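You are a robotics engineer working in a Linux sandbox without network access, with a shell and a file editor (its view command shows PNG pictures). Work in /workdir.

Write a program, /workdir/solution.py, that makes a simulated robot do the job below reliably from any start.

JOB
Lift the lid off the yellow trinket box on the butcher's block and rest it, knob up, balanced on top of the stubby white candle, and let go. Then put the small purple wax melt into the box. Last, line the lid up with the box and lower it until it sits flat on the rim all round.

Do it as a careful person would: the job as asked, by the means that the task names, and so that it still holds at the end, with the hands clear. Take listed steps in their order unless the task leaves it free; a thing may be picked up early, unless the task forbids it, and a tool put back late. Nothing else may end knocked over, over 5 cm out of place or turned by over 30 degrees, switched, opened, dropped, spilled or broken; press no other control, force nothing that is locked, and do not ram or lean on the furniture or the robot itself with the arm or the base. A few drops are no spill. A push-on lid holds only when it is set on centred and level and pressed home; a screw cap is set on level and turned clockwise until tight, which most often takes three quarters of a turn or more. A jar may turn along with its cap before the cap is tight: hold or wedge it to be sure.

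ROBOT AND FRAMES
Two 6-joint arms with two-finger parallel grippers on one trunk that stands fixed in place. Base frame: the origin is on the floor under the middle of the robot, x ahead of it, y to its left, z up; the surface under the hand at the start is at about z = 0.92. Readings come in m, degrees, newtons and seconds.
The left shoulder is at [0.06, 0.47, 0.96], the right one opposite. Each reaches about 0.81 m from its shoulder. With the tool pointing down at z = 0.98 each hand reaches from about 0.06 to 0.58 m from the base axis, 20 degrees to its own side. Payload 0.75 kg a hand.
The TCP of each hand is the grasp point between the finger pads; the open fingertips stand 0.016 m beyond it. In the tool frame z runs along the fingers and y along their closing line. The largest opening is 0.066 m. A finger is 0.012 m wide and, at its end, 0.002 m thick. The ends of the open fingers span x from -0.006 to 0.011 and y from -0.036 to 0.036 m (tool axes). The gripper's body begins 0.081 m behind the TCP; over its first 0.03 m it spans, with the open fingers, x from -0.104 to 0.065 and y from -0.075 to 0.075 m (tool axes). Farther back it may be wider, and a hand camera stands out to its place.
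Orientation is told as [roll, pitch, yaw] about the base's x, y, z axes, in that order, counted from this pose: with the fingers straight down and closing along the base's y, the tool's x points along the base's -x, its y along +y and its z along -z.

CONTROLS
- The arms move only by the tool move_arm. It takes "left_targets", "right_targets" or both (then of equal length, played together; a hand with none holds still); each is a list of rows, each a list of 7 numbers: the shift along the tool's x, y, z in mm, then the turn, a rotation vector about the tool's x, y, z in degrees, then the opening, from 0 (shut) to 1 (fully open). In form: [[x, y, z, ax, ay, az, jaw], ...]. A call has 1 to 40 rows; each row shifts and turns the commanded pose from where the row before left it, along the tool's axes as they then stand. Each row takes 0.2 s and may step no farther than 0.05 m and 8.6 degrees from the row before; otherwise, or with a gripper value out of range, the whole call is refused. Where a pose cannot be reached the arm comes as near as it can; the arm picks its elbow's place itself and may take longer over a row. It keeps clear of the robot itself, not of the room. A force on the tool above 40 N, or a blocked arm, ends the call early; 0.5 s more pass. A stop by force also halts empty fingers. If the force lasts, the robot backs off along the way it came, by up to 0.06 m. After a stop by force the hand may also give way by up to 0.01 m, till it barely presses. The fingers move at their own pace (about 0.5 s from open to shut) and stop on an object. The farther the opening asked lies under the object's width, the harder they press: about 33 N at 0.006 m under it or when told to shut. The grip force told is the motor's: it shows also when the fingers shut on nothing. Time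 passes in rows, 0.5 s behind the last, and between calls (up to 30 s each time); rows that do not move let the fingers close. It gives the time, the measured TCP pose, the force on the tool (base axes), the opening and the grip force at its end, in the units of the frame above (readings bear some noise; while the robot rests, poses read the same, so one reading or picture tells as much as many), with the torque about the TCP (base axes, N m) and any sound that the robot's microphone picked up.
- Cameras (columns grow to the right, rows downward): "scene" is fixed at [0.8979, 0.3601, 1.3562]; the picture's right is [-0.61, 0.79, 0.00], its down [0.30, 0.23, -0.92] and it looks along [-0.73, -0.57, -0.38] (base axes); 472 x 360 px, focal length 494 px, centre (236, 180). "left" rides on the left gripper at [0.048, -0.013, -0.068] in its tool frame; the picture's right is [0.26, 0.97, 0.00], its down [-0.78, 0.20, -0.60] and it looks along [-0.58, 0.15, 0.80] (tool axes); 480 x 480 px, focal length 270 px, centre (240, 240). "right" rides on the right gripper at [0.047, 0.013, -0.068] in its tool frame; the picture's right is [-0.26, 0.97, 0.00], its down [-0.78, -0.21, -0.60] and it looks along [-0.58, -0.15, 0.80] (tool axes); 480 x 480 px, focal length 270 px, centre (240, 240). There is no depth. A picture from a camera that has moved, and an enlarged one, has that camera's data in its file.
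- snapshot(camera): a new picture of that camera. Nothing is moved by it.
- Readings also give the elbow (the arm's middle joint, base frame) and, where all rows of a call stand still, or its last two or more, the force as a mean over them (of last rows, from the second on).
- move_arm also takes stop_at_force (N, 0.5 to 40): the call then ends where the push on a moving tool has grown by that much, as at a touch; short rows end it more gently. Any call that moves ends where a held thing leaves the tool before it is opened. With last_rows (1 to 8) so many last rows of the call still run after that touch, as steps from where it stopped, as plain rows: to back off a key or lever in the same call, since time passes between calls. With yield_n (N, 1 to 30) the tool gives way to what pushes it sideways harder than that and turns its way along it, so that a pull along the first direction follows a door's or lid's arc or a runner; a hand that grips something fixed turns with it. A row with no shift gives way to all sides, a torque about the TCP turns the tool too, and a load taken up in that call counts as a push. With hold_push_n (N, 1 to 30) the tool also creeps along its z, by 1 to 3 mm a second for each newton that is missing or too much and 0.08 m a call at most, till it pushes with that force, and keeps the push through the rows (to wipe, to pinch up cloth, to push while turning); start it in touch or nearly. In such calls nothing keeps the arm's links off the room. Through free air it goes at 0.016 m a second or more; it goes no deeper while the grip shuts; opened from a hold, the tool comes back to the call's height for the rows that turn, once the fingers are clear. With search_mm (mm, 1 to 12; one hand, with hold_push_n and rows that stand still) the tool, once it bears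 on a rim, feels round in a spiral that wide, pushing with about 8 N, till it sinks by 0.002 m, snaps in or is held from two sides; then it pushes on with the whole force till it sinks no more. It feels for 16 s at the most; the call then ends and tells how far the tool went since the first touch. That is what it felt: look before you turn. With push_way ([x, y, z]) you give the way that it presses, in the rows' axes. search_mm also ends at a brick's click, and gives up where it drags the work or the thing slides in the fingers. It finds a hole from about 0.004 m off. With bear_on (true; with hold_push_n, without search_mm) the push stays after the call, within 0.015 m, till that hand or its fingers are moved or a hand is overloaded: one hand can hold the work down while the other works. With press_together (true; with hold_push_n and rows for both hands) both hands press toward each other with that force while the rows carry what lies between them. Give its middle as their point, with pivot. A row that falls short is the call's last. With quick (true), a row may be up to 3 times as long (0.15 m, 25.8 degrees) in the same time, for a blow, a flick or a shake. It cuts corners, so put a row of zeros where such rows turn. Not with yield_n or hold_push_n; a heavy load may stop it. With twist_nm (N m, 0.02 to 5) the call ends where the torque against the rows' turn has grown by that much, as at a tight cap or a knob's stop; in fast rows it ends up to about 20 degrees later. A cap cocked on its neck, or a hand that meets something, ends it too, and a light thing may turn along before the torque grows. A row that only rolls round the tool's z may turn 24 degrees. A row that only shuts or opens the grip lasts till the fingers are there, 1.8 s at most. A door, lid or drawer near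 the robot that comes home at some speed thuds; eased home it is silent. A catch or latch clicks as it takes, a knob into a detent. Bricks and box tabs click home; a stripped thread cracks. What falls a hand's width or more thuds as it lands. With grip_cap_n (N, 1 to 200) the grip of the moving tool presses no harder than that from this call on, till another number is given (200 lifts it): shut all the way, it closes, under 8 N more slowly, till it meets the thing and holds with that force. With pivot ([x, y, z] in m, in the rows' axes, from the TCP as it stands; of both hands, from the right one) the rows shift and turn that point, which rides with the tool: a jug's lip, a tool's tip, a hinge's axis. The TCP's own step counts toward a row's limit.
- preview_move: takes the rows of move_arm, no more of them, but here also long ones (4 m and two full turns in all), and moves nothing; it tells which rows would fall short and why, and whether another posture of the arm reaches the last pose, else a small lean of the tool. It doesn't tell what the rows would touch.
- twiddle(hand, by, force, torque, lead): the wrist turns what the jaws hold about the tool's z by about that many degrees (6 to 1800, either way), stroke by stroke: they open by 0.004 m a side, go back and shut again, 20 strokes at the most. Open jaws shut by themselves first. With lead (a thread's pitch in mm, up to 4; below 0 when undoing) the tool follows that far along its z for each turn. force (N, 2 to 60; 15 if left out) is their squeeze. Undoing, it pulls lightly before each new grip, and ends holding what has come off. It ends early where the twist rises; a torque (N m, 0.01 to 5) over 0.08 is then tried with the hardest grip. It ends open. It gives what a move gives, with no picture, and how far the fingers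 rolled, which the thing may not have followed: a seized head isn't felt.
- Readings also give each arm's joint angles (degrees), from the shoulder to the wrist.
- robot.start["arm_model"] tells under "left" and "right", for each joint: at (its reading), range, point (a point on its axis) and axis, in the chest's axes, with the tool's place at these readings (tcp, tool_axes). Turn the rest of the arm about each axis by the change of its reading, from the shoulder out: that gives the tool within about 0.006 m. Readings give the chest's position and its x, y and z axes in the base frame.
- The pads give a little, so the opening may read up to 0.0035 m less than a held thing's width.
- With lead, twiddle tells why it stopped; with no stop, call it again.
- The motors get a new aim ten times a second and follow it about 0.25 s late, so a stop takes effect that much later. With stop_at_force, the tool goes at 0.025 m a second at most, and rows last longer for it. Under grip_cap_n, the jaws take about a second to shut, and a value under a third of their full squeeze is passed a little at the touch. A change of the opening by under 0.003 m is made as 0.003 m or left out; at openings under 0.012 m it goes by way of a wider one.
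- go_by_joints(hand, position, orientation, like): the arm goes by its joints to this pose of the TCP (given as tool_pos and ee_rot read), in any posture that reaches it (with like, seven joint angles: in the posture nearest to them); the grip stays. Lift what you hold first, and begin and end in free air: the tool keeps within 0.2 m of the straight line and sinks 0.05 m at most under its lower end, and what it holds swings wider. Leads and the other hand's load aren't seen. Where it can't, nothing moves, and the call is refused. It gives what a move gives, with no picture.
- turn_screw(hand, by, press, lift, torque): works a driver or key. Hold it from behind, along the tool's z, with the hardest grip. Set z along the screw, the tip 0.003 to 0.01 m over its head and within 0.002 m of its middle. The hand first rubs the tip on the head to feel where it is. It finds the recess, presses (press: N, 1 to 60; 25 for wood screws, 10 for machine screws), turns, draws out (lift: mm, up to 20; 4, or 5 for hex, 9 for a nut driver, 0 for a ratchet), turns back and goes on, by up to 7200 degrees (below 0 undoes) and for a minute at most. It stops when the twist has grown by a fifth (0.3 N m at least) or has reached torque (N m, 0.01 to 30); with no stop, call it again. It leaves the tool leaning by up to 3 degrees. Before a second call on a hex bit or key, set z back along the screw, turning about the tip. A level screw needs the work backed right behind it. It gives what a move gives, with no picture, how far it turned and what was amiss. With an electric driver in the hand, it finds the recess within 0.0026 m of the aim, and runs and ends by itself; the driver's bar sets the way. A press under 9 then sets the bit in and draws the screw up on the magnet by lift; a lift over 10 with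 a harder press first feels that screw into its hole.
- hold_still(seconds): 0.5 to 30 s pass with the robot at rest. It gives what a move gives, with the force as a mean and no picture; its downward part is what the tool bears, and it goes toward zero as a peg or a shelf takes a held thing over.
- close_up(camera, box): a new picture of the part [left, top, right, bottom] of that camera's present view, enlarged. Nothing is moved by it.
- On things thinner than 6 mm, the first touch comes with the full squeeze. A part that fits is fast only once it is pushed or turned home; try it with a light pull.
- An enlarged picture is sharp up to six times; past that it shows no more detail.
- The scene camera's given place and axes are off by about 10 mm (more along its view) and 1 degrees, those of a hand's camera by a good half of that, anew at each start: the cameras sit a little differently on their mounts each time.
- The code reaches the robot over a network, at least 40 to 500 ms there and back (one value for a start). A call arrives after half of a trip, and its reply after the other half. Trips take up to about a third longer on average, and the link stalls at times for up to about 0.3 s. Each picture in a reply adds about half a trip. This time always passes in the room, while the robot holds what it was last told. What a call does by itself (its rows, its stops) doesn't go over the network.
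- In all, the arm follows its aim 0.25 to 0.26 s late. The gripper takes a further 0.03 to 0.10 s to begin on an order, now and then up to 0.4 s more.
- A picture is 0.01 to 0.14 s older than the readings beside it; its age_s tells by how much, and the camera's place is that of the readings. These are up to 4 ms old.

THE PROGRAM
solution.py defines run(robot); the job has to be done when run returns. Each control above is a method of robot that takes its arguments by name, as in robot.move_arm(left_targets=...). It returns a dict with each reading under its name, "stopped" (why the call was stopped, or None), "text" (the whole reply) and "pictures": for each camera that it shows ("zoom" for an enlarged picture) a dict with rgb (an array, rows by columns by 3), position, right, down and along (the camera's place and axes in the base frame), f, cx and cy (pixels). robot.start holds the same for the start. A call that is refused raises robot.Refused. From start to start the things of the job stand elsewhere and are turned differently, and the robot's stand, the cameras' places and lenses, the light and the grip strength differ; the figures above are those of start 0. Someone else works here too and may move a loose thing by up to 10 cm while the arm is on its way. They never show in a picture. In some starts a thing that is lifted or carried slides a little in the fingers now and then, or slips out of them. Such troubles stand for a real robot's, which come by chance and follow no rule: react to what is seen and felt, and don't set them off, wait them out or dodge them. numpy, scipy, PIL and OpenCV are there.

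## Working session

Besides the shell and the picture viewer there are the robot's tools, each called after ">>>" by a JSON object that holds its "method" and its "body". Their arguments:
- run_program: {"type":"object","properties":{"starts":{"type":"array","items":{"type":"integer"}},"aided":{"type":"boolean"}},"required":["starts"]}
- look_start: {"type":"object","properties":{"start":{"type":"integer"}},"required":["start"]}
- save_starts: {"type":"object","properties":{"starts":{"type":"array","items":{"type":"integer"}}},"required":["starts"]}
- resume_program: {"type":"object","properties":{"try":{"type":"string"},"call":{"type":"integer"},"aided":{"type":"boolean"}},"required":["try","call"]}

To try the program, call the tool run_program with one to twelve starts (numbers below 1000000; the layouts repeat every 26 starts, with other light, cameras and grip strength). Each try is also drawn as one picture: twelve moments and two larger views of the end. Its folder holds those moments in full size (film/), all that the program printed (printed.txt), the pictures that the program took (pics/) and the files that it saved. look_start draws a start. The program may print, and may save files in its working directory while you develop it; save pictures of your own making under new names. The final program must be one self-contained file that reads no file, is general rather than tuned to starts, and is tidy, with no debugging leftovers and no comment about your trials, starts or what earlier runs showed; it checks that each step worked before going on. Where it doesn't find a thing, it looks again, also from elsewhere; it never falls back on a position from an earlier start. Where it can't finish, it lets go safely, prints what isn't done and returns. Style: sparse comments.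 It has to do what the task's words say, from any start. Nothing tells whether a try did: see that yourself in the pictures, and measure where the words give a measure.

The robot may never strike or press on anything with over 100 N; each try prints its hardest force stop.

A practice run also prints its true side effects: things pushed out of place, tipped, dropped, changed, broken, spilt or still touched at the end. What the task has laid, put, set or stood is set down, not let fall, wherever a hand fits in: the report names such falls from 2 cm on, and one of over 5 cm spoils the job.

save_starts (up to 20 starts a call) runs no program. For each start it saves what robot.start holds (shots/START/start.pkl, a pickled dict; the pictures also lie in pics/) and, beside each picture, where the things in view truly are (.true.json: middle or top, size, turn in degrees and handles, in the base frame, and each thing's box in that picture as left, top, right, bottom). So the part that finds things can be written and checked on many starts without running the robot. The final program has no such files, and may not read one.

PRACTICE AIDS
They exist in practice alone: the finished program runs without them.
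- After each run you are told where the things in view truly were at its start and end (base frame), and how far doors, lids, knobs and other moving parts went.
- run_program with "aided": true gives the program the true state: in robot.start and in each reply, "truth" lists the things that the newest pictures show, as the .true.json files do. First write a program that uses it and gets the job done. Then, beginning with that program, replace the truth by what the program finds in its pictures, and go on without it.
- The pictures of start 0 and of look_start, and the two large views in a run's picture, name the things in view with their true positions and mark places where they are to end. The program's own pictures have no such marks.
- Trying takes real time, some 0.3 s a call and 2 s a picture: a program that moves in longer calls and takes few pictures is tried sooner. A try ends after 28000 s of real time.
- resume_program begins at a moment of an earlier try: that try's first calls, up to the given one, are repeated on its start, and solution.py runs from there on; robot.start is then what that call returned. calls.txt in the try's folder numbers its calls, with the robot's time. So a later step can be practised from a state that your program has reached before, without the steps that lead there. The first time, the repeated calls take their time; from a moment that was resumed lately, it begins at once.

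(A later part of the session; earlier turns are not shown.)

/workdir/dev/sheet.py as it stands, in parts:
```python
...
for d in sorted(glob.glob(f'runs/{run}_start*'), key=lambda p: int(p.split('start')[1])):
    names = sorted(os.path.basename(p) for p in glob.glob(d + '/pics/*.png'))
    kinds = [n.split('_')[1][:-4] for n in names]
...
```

View /workdir/sheet.png

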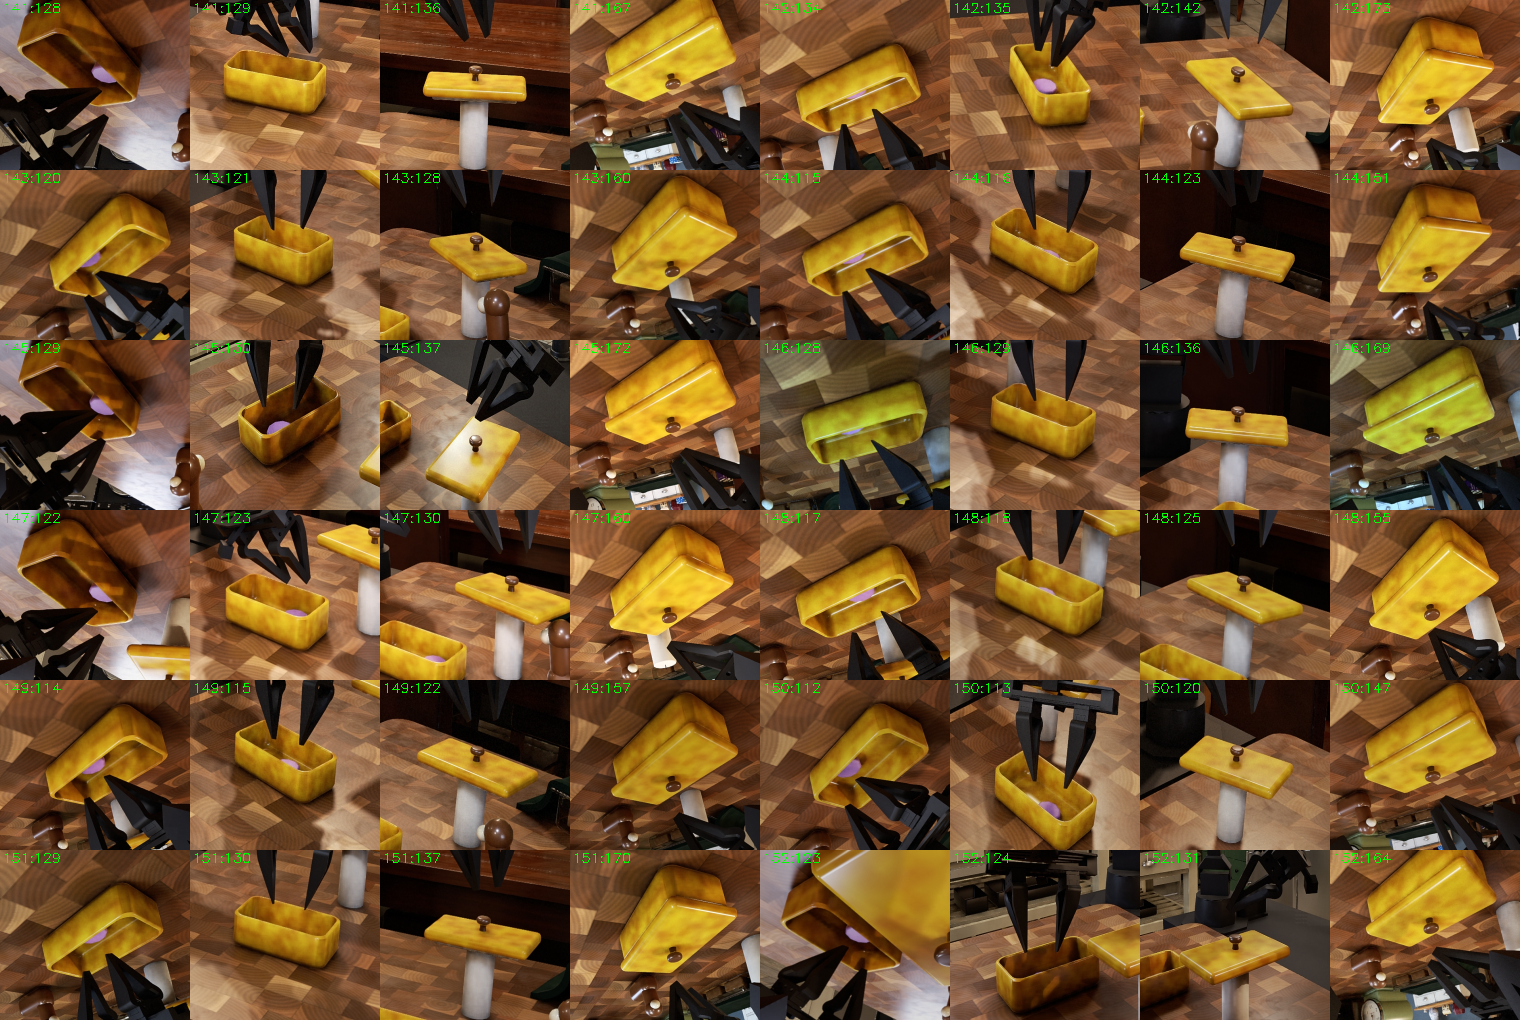

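>>> {"method": "run_program", "body": {"starts": [520023,520024,520025,520026,520027,520028,520029,520030,520031,520032,520033,520034]}}

```text
start 520023: the program ran to its end; ended at 248 s after 171 calls; force stops 0; side effects: none; picture: runs/025_start520023/film.png
truly, at the start (base frame, m): trinket box lid middle [0.49, -0.07, 0.972], turned 0.0 degrees; stubby candle middle [0.432, 0.207, 0.962], turned -97.0 degrees; lavender wax melt middle [0.511, -0.148, 0.927], turned 169.0 degrees; yellow trinket box middle [0.49, -0.07, 0.94], turned 0.0 degrees
truly, at the end (base frame, m): trinket box lid middle [0.49, -0.07, 0.972], turned 1.0 degrees; stubby candle middle [0.432, 0.207, 0.963], turned -97.0 degrees; yellow trinket box middle [0.49, -0.07, 0.94], turned 0.0 degrees
Done.

start 520024: the program ran to its end; ended at 278 s after 152 calls; force stops 0; side effects: none; picture: runs/025_start520024/film.png
truly, at the start (base frame, m): trinket box lid middle [0.54, -0.12, 0.972], turned 0.0 degrees; stubby candle middle [0.475, 0.056, 0.962], turned -37.0 degrees; lavender wax melt middle [0.338, -0.128, 0.927], turned -140.0 degrees; yellow trinket box middle [0.54, -0.12, 0.94], turned 0.0 degrees
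truly, at the end (base frame, m): trinket box lid middle [0.541, -0.12, 0.972], turned 0.0 degrees; stubby candle middle [0.475, 0.056, 0.963], turned -37.0 degrees; lavender wax melt middle [0.555, -0.112, 0.932], turned -116.0 degrees; yellow trinket box middle [0.54, -0.12, 0.94], turned 0.0 degrees
Done.

start 520025: the program ran to its end; ended at 241 s after 140 calls; force stops 0; side effects: none; picture: runs/025_start520025/film.png
truly, at the start (base frame, m): trinket box lid middle [0.54, 0.08, 0.972], turned 0.0 degrees; stubby candle middle [0.427, 0.149, 0.962], turned 108.0 degrees; lavender wax melt middle [0.369, 0.023, 0.927], turned 54.0 degrees; yellow trinket box middle [0.54, 0.08, 0.94], turned 0.0 degrees
truly, at the end (base frame, m): trinket box lid middle [0.541, 0.079, 0.972], turned 1.0 degrees; stubby candle middle [0.427, 0.149, 0.963], turned 108.0 degrees; yellow trinket box middle [0.54, 0.08, 0.94], turned 0.0 degrees
truly, parts that move: left block drawer slides from 0 (shut) to 343 (open) mm: 0 at the start, 0 to 0 on the way, 0 at the end
Done.

start 520026: the program ran to its end; ended at 229 s after 161 calls; force stops 0; side effects: none; picture: runs/025_start520026/film.png
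truly, at the start (base frame, m): trinket box lid middle [0.54, -0.12, 0.972], turned 0.0 degrees; stubby candle middle [0.385, 0.004, 0.962], turned 115.0 degrees; lavender wax melt middle [0.355, -0.094, 0.927], turned 100.0 degrees; yellow trinket box middle [0.54, -0.12, 0.94], turned 0.0 degrees
truly, at the end (base frame, m): trinket box lid middle [0.538, -0.119, 0.972], turned 1.0 degrees; stubby candle middle [0.385, 0.004, 0.963], turned 115.0 degrees; lavender wax melt middle [0.552, -0.112, 0.932], turned 140.0 degrees; yellow trinket box middle [0.538, -0.119, 0.94], turned 0.0 degrees
Setback: not seen where it was expected: wax melt.
Done.

start 520027: the program ran to its end; ended at 266 s after 150 calls; force stops 0; side effects: none; picture: runs/025_start520027/film.png
truly, at the start (base frame, m): trinket box lid middle [0.49, -0.07, 0.972], turned 0.0 degrees; stubby candle middle [0.53, 0.193, 0.962], turned -141.0 degrees; lavender wax melt middle [0.352, -0.189, 0.927], turned 159.0 degrees; yellow trinket box middle [0.49, -0.07, 0.94], turned 0.0 degrees
truly, at the end (base frame, m): trinket box lid middle [0.49, -0.07, 0.972], turned 0.0 degrees; stubby candle middle [0.53, 0.193, 0.963], turned -141.0 degrees; yellow trinket box middle [0.49, -0.07, 0.94], turned 0.0 degrees
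truly, parts that move: left block drawer slides from 0 (shut) to 343 (open) mm: 0 at the start, 0 to 0 on the way, 0 at the end; scale cradle slides from -3 (shut) to 18 (open) mm: 0 at the start, 0 to 0 on the way, 0 at the end
Setback: not seen where it was expected: wax melt.
Done.

start 520028: the program ran to its end; ended at 208 s after 143 calls; force stops 0; side effects: none; picture: runs/025_start520028/film.png
truly, at the start (base frame, m): trinket box lid middle [0.49, 0.03, 0.972], turned 0.0 degrees; stubby candle middle [0.584, 0.136, 0.962], turned -115.0 degrees; lavender wax melt middle [0.368, 0.019, 0.927], turned 64.0 degrees; yellow trinket box middle [0.49, 0.03, 0.94], turned 0.0 degrees
truly, at the end (base frame, m): trinket box lid middle [0.491, 0.03, 0.972], turned 0.0 degrees; stubby candle middle [0.584, 0.136, 0.963], turned -115.0 degrees; yellow trinket box middle [0.49, 0.03, 0.94], turned 0.0 degrees
truly, parts that move: left block drawer slides from 0 (shut) to 343 (open) mm: 0 at the start, 0 to 0 on the way, 0 at the end; espresso mode dial turns from 0 (shut) to 120 (open) degrees: 0 at the start, 0 to 0 on the way, 0 at the end
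Done.

start 520029: the program ran to its end; ended at 191 s after 135 calls; force stops 0; side effects: none; picture: runs/025_start520029/film.png
truly, at the start (base frame, m): trinket box lid middle [0.54, -0.12, 0.972], turned 0.0 degrees; stubby candle middle [0.442, -0.006, 0.962], turned -165.0 degrees; lavender wax melt middle [0.323, -0.099, 0.927], turned 28.0 degrees; yellow trinket box middle [0.54, -0.12, 0.94], turned 0.0 degrees
truly, at the end (base frame, m): trinket box lid middle [0.541, -0.12, 0.972], turned 1.0 degrees; stubby candle middle [0.442, -0.006, 0.963], turned -166.0 degrees; yellow trinket box middle [0.54, -0.12, 0.94], turned 0.0 degrees
Done.

start 520030: the program ran to its end; ended at 266 s after 161 calls; force stops 0; side effects: none; picture: runs/025_start520030/film.png
truly, at the start (base frame, m): trinket box lid middle [0.54, 0.08, 0.972], turned 0.0 degrees; stubby candle middle [0.527, 0.328, 0.962], turned -25.0 degrees; lavender wax melt middle [0.349, -0.011, 0.927], turned 6.0 degrees; yellow trinket box middle [0.54, 0.08, 0.94], turned 0.0 degrees
truly, at the end (base frame, m): trinket box lid middle [0.539, 0.079, 0.972], turned 0.0 degrees; stubby candle middle [0.527, 0.328, 0.963], turned -25.0 degrees; yellow trinket box middle [0.538, 0.08, 0.94], turned 0.0 degrees
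truly, parts that move: left block drawer slides from 0 (shut) to 343 (open) mm: 0 at the start, 0 to 0 on the way, 0 at the end
Setback: not seen where it was expected: wax melt.
Done.

start 520031: the program ran to its end; ended at 257 s after 169 calls; force stops 0; side effects: none; picture: runs/025_start520031/film.png
truly, at the start (base frame, m): trinket box lid middle [0.54, 0.13, 0.972], turned 0.0 degrees; stubby candle middle [0.578, 0.224, 0.962], turned 97.0 degrees; lavender wax melt middle [0.352, -0.047, 0.927], turned 72.0 degrees; yellow trinket box middle [0.54, 0.13, 0.94], turned 0.0 degrees
truly, at the end (base frame, m): trinket box lid middle [0.538, 0.13, 0.972], turned 0.0 degrees; stubby candle middle [0.578, 0.224, 0.963], turned 97.0 degrees; yellow trinket box middle [0.537, 0.13, 0.94], turned 0.0 degrees
truly, parts that move: left block drawer slides from 0 (shut) to 343 (open) mm: 0 at the start, 0 to 0 on the way, 0 at the end
Done.

start 520032: the program ran to its end; ended at 227 s after 155 calls; force stops 0; side effects: none; picture: runs/025_start520032/film.png
truly, at the start (base frame, m): trinket box lid middle [0.54, 0.08, 0.972], turned 0.0 degrees; stubby candle middle [0.611, 0.251, 0.962], turned -118.0 degrees; lavender wax melt middle [0.421, 0.041, 0.927], turned 73.0 degrees; yellow trinket box middle [0.54, 0.08, 0.94], turned 0.0 degrees
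truly, at the end (base frame, m): trinket box lid middle [0.54, 0.08, 0.972], turned 0.0 degrees; stubby candle middle [0.611, 0.251, 0.963], turned -118.0 degrees; yellow trinket box middle [0.54, 0.08, 0.94], turned 0.0 degrees
truly, parts that move: left block drawer slides from 0 (shut) to 343 (open) mm: 0 at the start, 0 to 0 on the way, 0 at the end; scale cradle slides from -3 (shut) to 18 (open) mm: 0 at the start, 0 to 0 on the way, 0 at the end
Setback: not seen where it was expected: wax melt.
Done.

start 520033: the program ran to its end; ended at 270 s after 145 calls; force stops 0; side effects: none; picture: runs/025_start520033/film.png
truly, at the start (base frame, m): trinket box lid middle [0.49, 0.03, 0.972], turned 0.0 degrees; stubby candle middle [0.475, 0.232, 0.962], turned -46.0 degrees; lavender wax melt middle [0.359, -0.137, 0.927], turned -115.0 degrees; yellow trinket box middle [0.49, 0.03, 0.94], turned 0.0 degrees; dog figurine middle [0.684, 0.09, 0.966], turned 0.0 degrees
truly, at the end (base frame, m): trinket box lid middle [0.488, 0.028, 0.972], turned 0.0 degrees; stubby candle middle [0.475, 0.232, 0.963], turned -46.0 degrees; yellow trinket box middle [0.49, 0.03, 0.94], turned 0.0 degrees
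truly, parts that move: left block drawer slides from 0 (shut) to 343 (open) mm: 0 at the start, 0 to 0 on the way, 0 at the end
Done.

start 520034: the program ran to its end; ended at 257 s after 152 calls; force stops 0; side effects: none; picture: runs/025_start520034/film.png
truly, at the start (base frame, m): trinket box lid middle [0.49, 0.03, 0.972], turned 0.0 degrees; stubby candle middle [0.497, 0.243, 0.962], turned 56.0 degrees; lavender wax melt middle [0.481, -0.147, 0.927], turned 81.0 degrees; yellow trinket box middle [0.49, 0.03, 0.94], turned 0.0 degrees
truly, at the end (base frame, m): trinket box lid middle [0.492, 0.03, 0.972], turned 0.0 degrees; stubby candle middle [0.497, 0.243, 0.963], turned 56.0 degrees; yellow trinket box middle [0.49, 0.03, 0.94], turned 0.0 degrees
truly, parts that move: left block drawer slides from 0 (shut) to 343 (open) mm: 0 at the start, 0 to 0 on the way, 0 at the end
Setback: not seen where it was expected: wax melt.
Done.
```

```bash
cd /workdir && python dev/sheet.py 025
```

```text
(no output)
```

View /workdir/sheet.png

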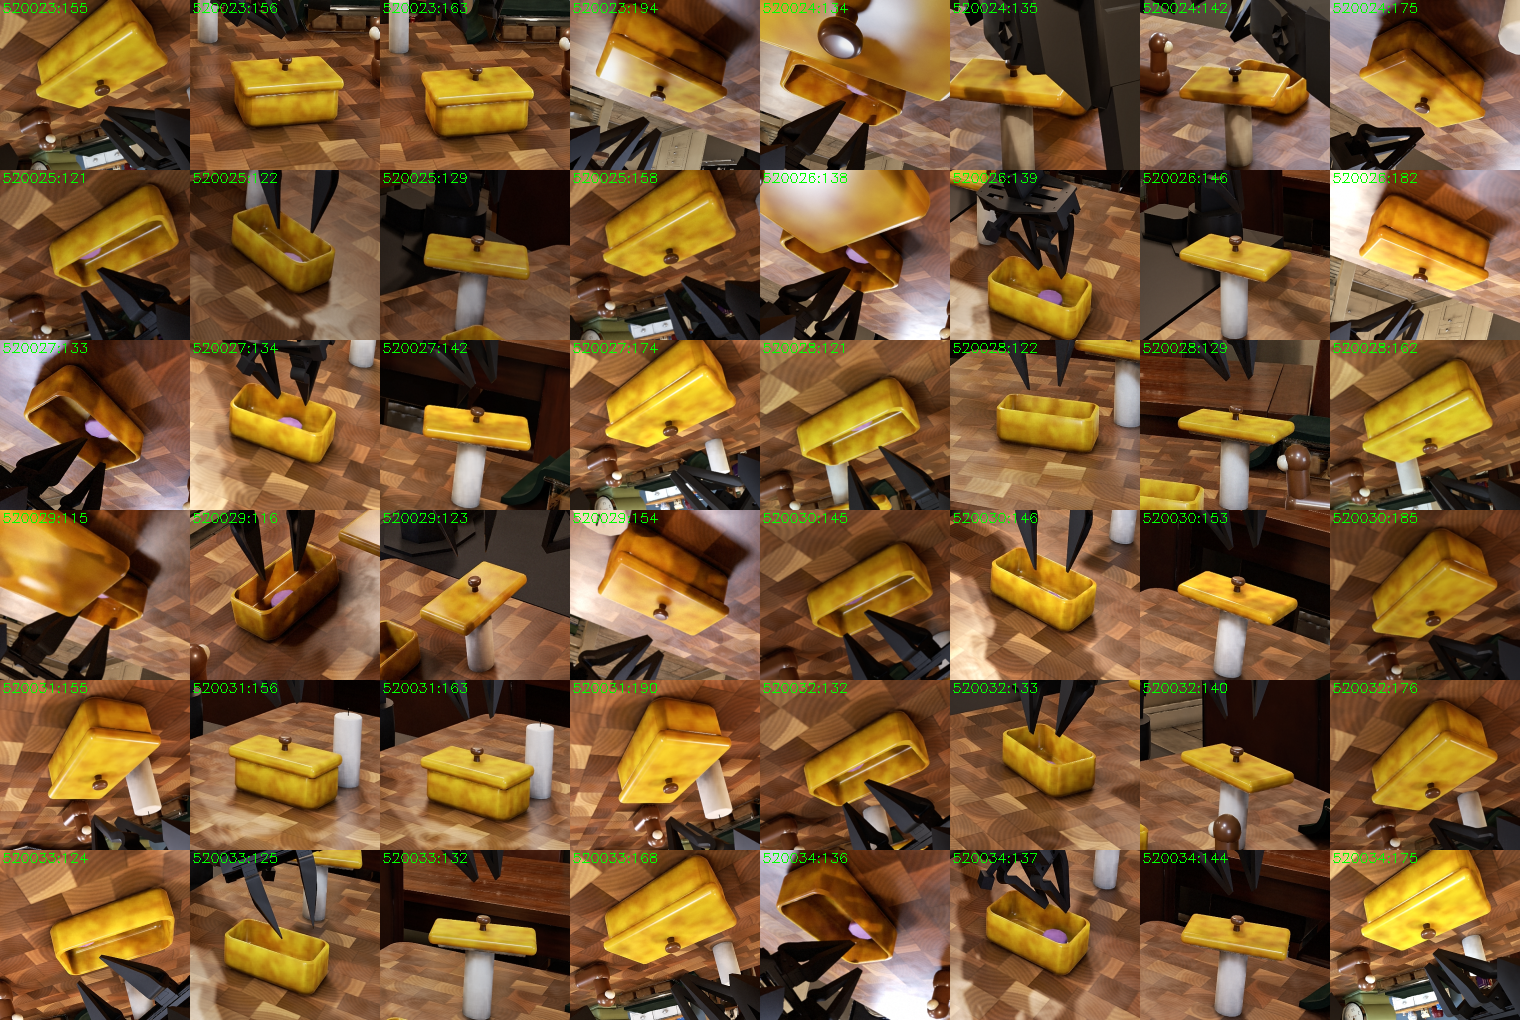

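>>> {"method": "run_program", "body": {"starts": [520035,520036]}}

```text
start 520035: the program ran to its end; ended at 239 s after 144 calls; force stops 0; side effects: none; picture: runs/026_start520035/film.png
truly, at the start (base frame, m): trinket box lid middle [0.54, 0.08, 0.972], turned 0.0 degrees; stubby candle middle [0.597, 0.277, 0.962], turned -108.0 degrees; lavender wax melt middle [0.36, -0.059, 0.927], turned 78.0 degrees; yellow trinket box middle [0.54, 0.08, 0.94], turned 0.0 degrees
truly, at the end (base frame, m): trinket box lid middle [0.54, 0.078, 0.972], turned 0.0 degrees; stubby candle middle [0.597, 0.277, 0.963], turned -108.0 degrees; yellow trinket box middle [0.54, 0.08, 0.94], turned 0.0 degrees
truly, parts that move: left block drawer slides from 0 (shut) to 343 (open) mm: 0 at the start, 0 to 0 on the way, 0 at the end; scale cradle slides from -3 (shut) to 18 (open) mm: 0 at the start, 0 to 0 on the way, 0 at the end
Done.

start 520036: the program ran to its end; ended at 206 s after 138 calls; force stops 0; side effects: none; picture: runs/026_start520036/film.png
truly, at the start (base frame, m): trinket box lid middle [0.49, -0.07, 0.972], turned 0.0 degrees; stubby candle middle [0.528, 0.208, 0.962], turned -126.0 degrees; lavender wax melt middle [0.347, -0.205, 0.927], turned -38.0 degrees; yellow trinket box middle [0.49, -0.07, 0.94], turned 0.0 degrees
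truly, at the end (base frame, m): trinket box lid middle [0.49, -0.07, 0.972], turned 0.0 degrees; stubby candle middle [0.528, 0.208, 0.963], turned -126.0 degrees; yellow trinket box middle [0.49, -0.07, 0.94], turned 0.0 degrees
truly, parts that move: left block drawer slides from 0 (shut) to 343 (open) mm: 0 at the start, 0 to 0 on the way, 0 at the end; scale cradle slides from -3 (shut) to 18 (open) mm: 0 at the start, 0 to 0 on the way, 0 at the end; scale needle turns from -80 (shut) to 420 (open) degrees: 0 at the start, 0 to 0 on the way, 0 at the end
Done.
```

```bash
cd /workdir && for s in 520023 520031 520030 520033; do echo $s; ls runs/025_start$s/pics | grep png | tail -n 42 | tr '\n' ' '; echo; done
```

```text
520023
078_zoom.png 079_zoom.png 080_left.png 085_zoom.png 086_zoom.png 087_right.png 093_right.png 101_zoom.png 102_zoom.png 103_right.png 109_zoom.png 110_zoom.png 111_right.png 118_zoom.png 119_zoom.png 120_right.png 127_zoom.png 128_zoom.png 129_left.png 134_left.png 142_zoom.png 143_zoom.png 144_left.png 147_zoom.png 148_zoom.png 149_left.png 155_zoom.png 156_zoom.png 157_left.png 162_zoom.png 163_zoom.png 164_right.png 171_right.png 179_zoom.png 180_zoom.png 181_right.png 186_zoom.png 187_zoom.png 188_right.png 194_zoom.png 195_zoom.png 196_right.png 
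520031
070_zoom.png 071_zoom.png 072_left.png 076_zoom.png 078_zoom.png 079_left.png 087_left.png 096_zoom.png 097_zoom.png 098_left.png 105_zoom.png 106_zoom.png 107_left.png 113_zoom.png 114_zoom.png 115_left.png 120_zoom.png 121_zoom.png 122_left.png 130_left.png 137_zoom.png 138_zoom.png 139_left.png 144_zoom.png 145_zoom.png 146_left.png 155_zoom.png 156_zoom.png 157_left.png 162_zoom.png 163_zoom.png 164_left.png 170_left.png 177_zoom.png 178_zoom.png 179_left.png 183_zoom.png 184_zoom.png 185_left.png 190_zoom.png 191_zoom.png 192_left.png 
520030
070_zoom.png 071_zoom.png 072_left.png 081_zoom.png 082_zoom.png 083_left.png 087_zoom.png 088_zoom.png 089_left.png 093_left.png 095_zoom.png 096_zoom.png 097_left.png 104_left.png 106_right.png 107_zoom.png 111_zoom.png 112_zoom.png 113_left.png 119_left.png 128_zoom.png 129_zoom.png 130_left.png 135_zoom.png 136_zoom.png 137_left.png 145_zoom.png 146_zoom.png 147_left.png 152_zoom.png 153_zoom.png 154_left.png 160_left.png 167_zoom.png 168_zoom.png 169_left.png 172_zoom.png 173_zoom.png 174_left.png 185_zoom.png 186_zoom.png 187_left.png 
520033
034_right.png 036_right.png 037_zoom.png 043_zoom.png 045_zoom.png 046_left.png 052_left.png 062_zoom.png 063_zoom.png 064_left.png 069_zoom.png 070_zoom.png 071_left.png 078_zoom.png 079_zoom.png 080_left.png 085_zoom.png 086_zoom.png 087_left.png 093_left.png 101_zoom.png 102_zoom.png 103_left.png 109_zoom.png 110_zoom.png 111_left.png 124_zoom.png 125_zoom.png 126_left.png 131_zoom.png 132_zoom.png 133_left.png 139_left.png 146_zoom.png 147_zoom.png 148_left.png 153_zoom.png 154_zoom.png 155_left.png 168_zoom.png 169_zoom.png 170_left.png 
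```

```bash
cd /workdir && python - <<'EOF'
import cv2, numpy as np
rows=[]
for s,ns in ((520023,(155,156,194,195)),(520031,(155,156,190,191))):
    import glob
    t=[]
    for n in ns:
        p=glob.glob(f'runs/025_start{s}/pics/{n:03d}_*.png')
        im=cv2.imread(p[0]) if p else np.zeros((10,10,3),np.uint8)
        im=cv2.resize(im,(440,int(440*im.shape[0]/im.shape[1])))
        im=np.vstack([im,np.zeros((440-im.shape[0],440,3),np.uint8)]) if im.shape[0]<440 else im[:440]
        cv2.putText(im,f'{s}:{n}',(2,16),0,0.6,(0,255,0),1); t.append(im)
    rows.append(np.hstack(t))
cv2.imwrite('v2.png',np.vstack(rows))
EOF
```

```text
(no output)
```

View /workdir/v2.png

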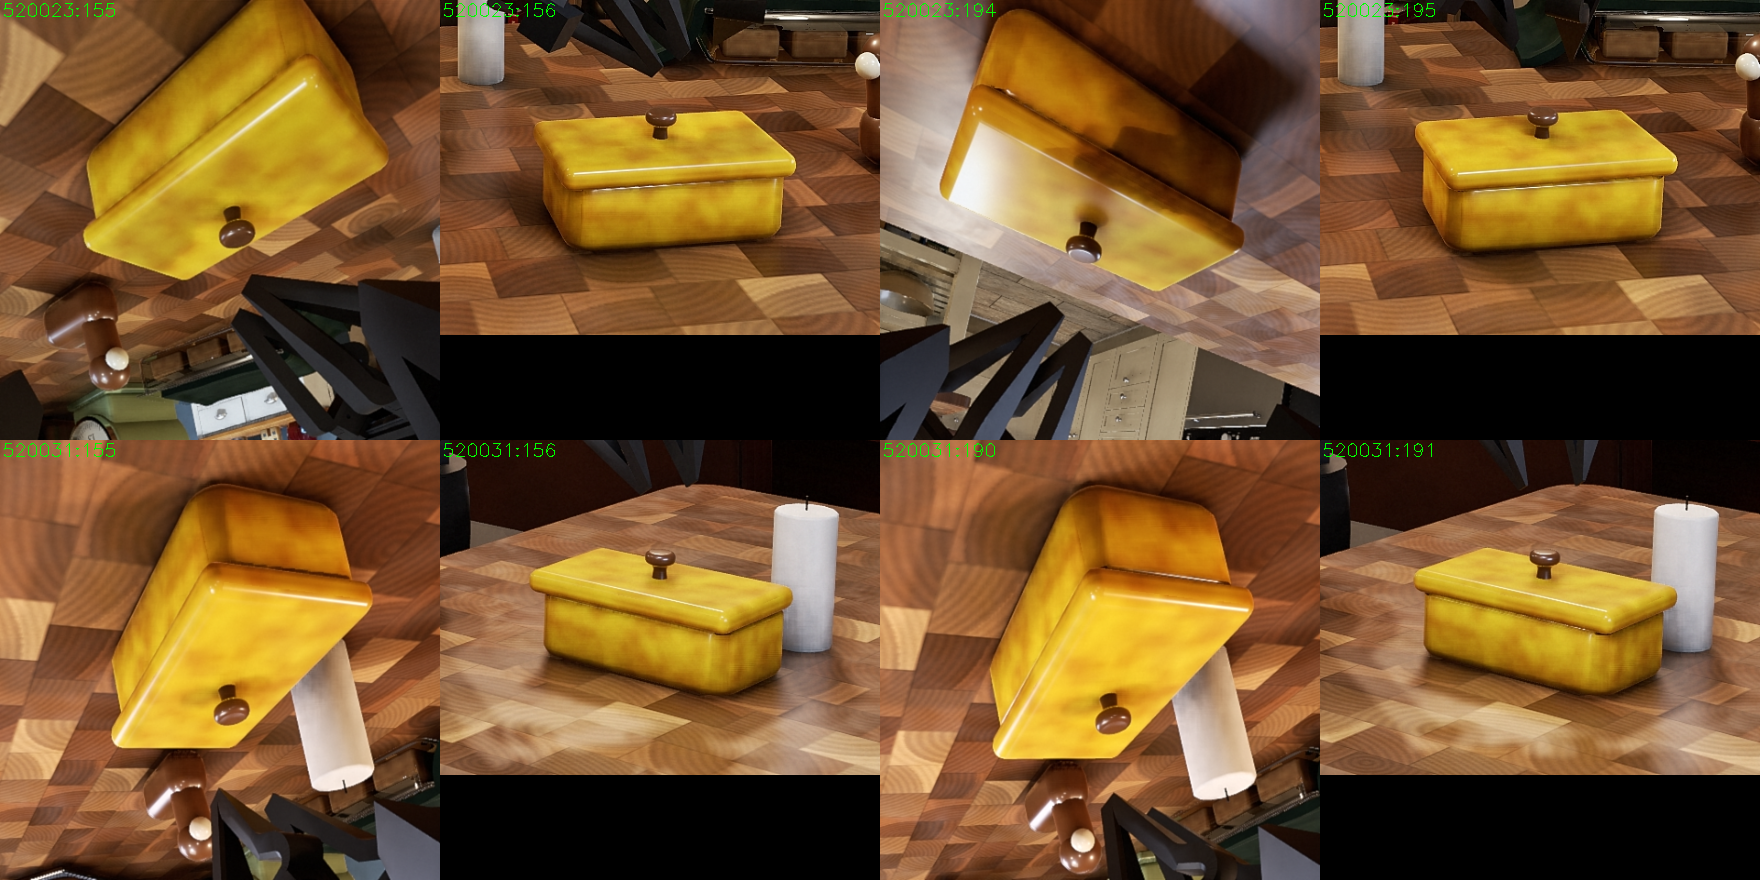

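```bash
cd /workdir && python - <<'EOF'
import cv2, numpy as np, glob, os
def tile(d,n,label,sz=250):
    p=glob.glob(f'{d}/pics/{n:03d}_*.png')
    im=cv2.imread(p[0]) if p else np.zeros((10,10,3),np.uint8)
    im=cv2.resize(im,(sz,sz),interpolation=cv2.INTER_AREA)
    cv2.putText(im,f'{label}:{n}',(2,14),0,0.5,(0,255,0),1); return im
def auto(d):
    names = sorted(os.path.basename(p) for p in glob.glob(d + '/pics/*.png'))
    kinds = [n.split('_')[1][:-4] for n in names]; nums = [int(n.split('_')[0]) for n in names]
    checks = [i for i in range(2, len(names)) if kinds[i] != 'zoom' and kinds[i-1] == kinds[i-2] == 'zoom' and nums[i] - nums[i-2] <= 4]
    last = [i for i in range(18, len(names)) if kinds[i] != 'zoom' and kinds[i-1] != 'zoom' and nums[i] - nums[i-1] > 2][-1]
    b=[c for c in checks if c<last]
    return nums[b[-2]], nums[b[-1]-1], nums[checks[-1]-1]
sel=[('025',520023,(120,128,195)),('025',520031,(115,121,191)),('025',520030,(147,153,186)),('025',520033,(126,132,169)),
     ('026',520035,auto('runs/026_start520035')),('026',520036,auto('runs/026_start520036'))]
rows=[np.hstack([tile(f'runs/{r}_start{s}',n,s) for n in ns]) for r,s,ns in sel]
cv2.imwrite('v2.png',np.vstack([np.hstack(rows[i:i+2]) for i in (0,2,4)]))

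rows=[]
for r,s in (('024',142),('024',151),('025',520026),('025',520027),('025',520030),('025',520032),('025',520034)):
    fs=sorted(glob.glob(f'runs/{r}_start{s}/film/*.png'))
    ims=[cv2.imread(f) for f in fs]
    t=[]
    for k in (0,4,5,6,7):
        im=ims[k]; h,w=im.shape[:2]
        im=cv2.resize(im[int(h*.42):],(340,150),interpolation=cv2.INTER_AREA)
        cv2.putText(im,f'{s} {os.path.basename(fs[k])[3:-4]}',(2,14),0,0.5,(0,255,0),1); t.append(im)
    rows.append(np.hstack(t))
cv2.imwrite('v3.png',np.vstack(rows))
EOF
md5sum solution.py runs/024_start141/solution.py runs/025_start520023/solution.py runs/026_start520036/solution.py
```

```text
e5448fde28a439ce3604800ee19dce5e  solution.py
e5448fde28a439ce3604800ee19dce5e  runs/024_start141/solution.py
e5448fde28a439ce3604800ee19dce5e  runs/025_start520023/solution.py
e5448fde28a439ce3604800ee19dce5e  runs/026_start520036/solution.py
```

View /workdir/v2.png

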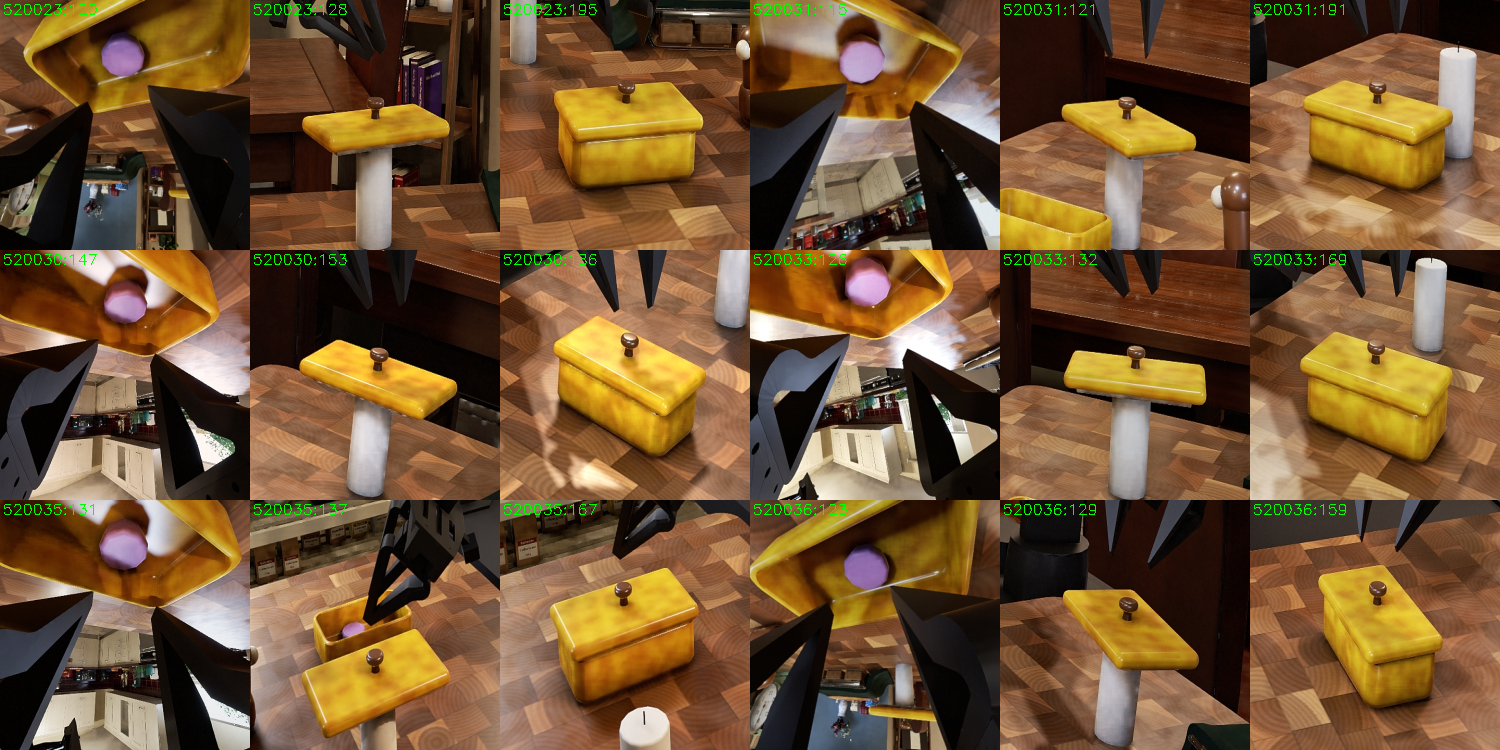

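View /workdir/v3.png

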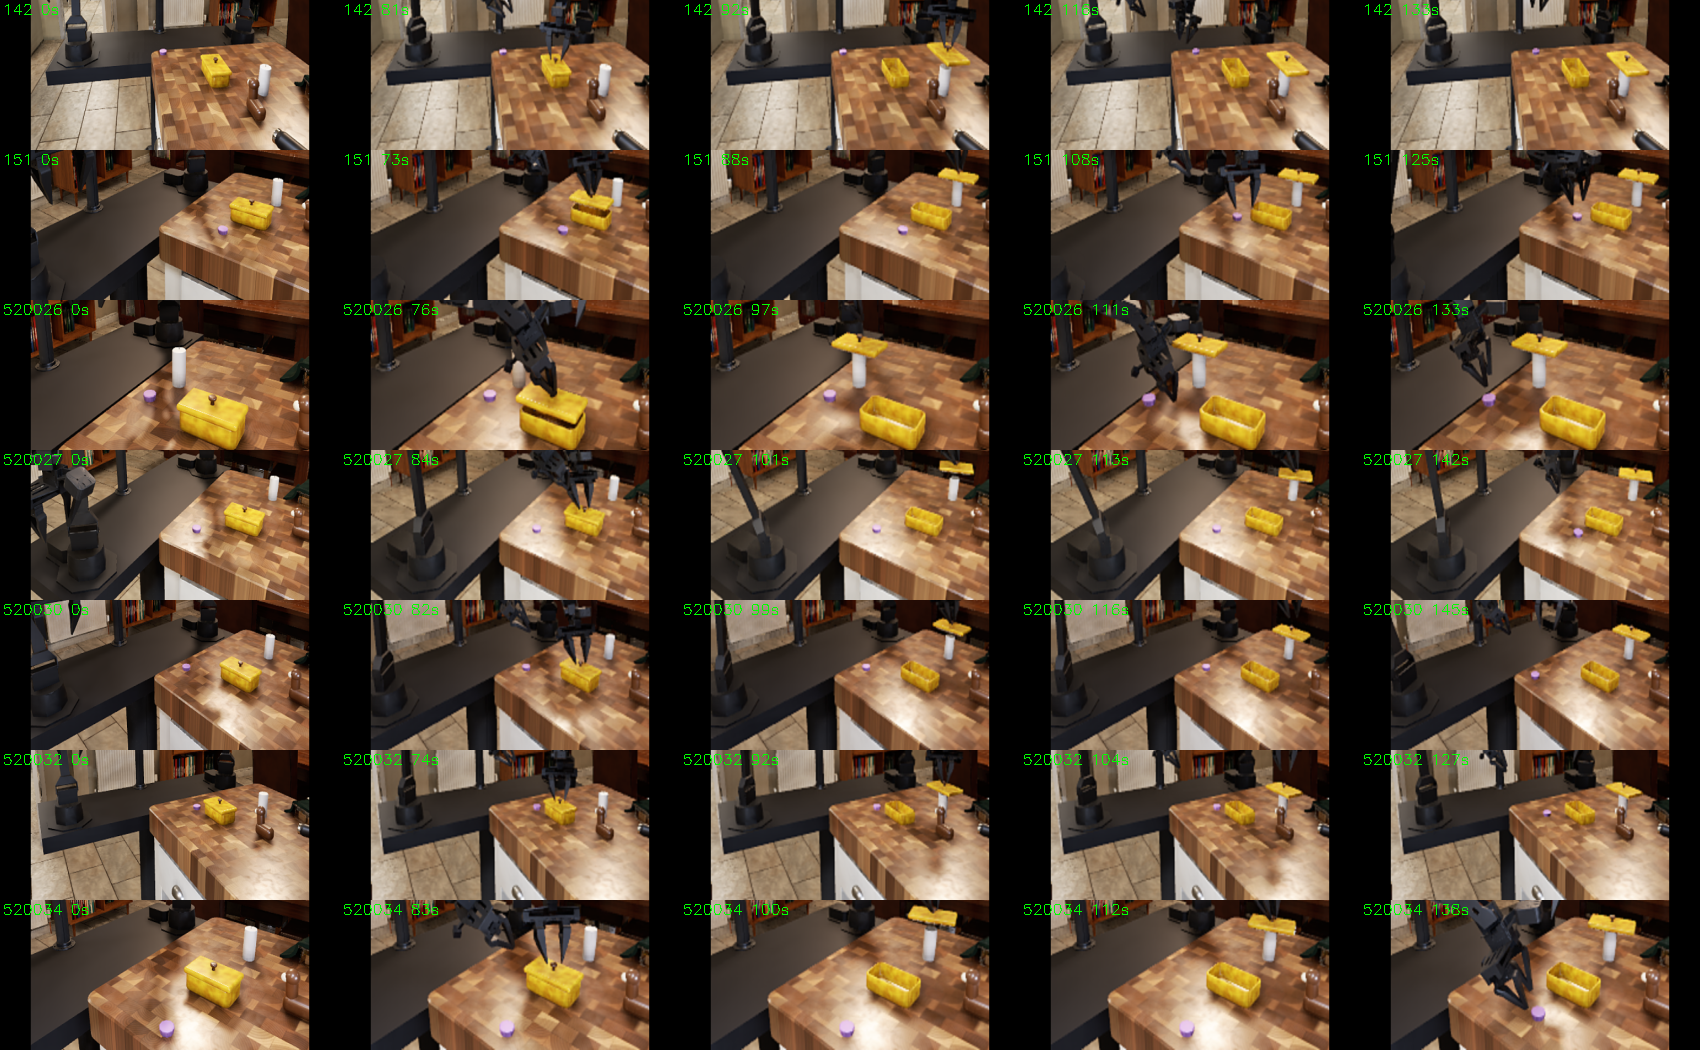

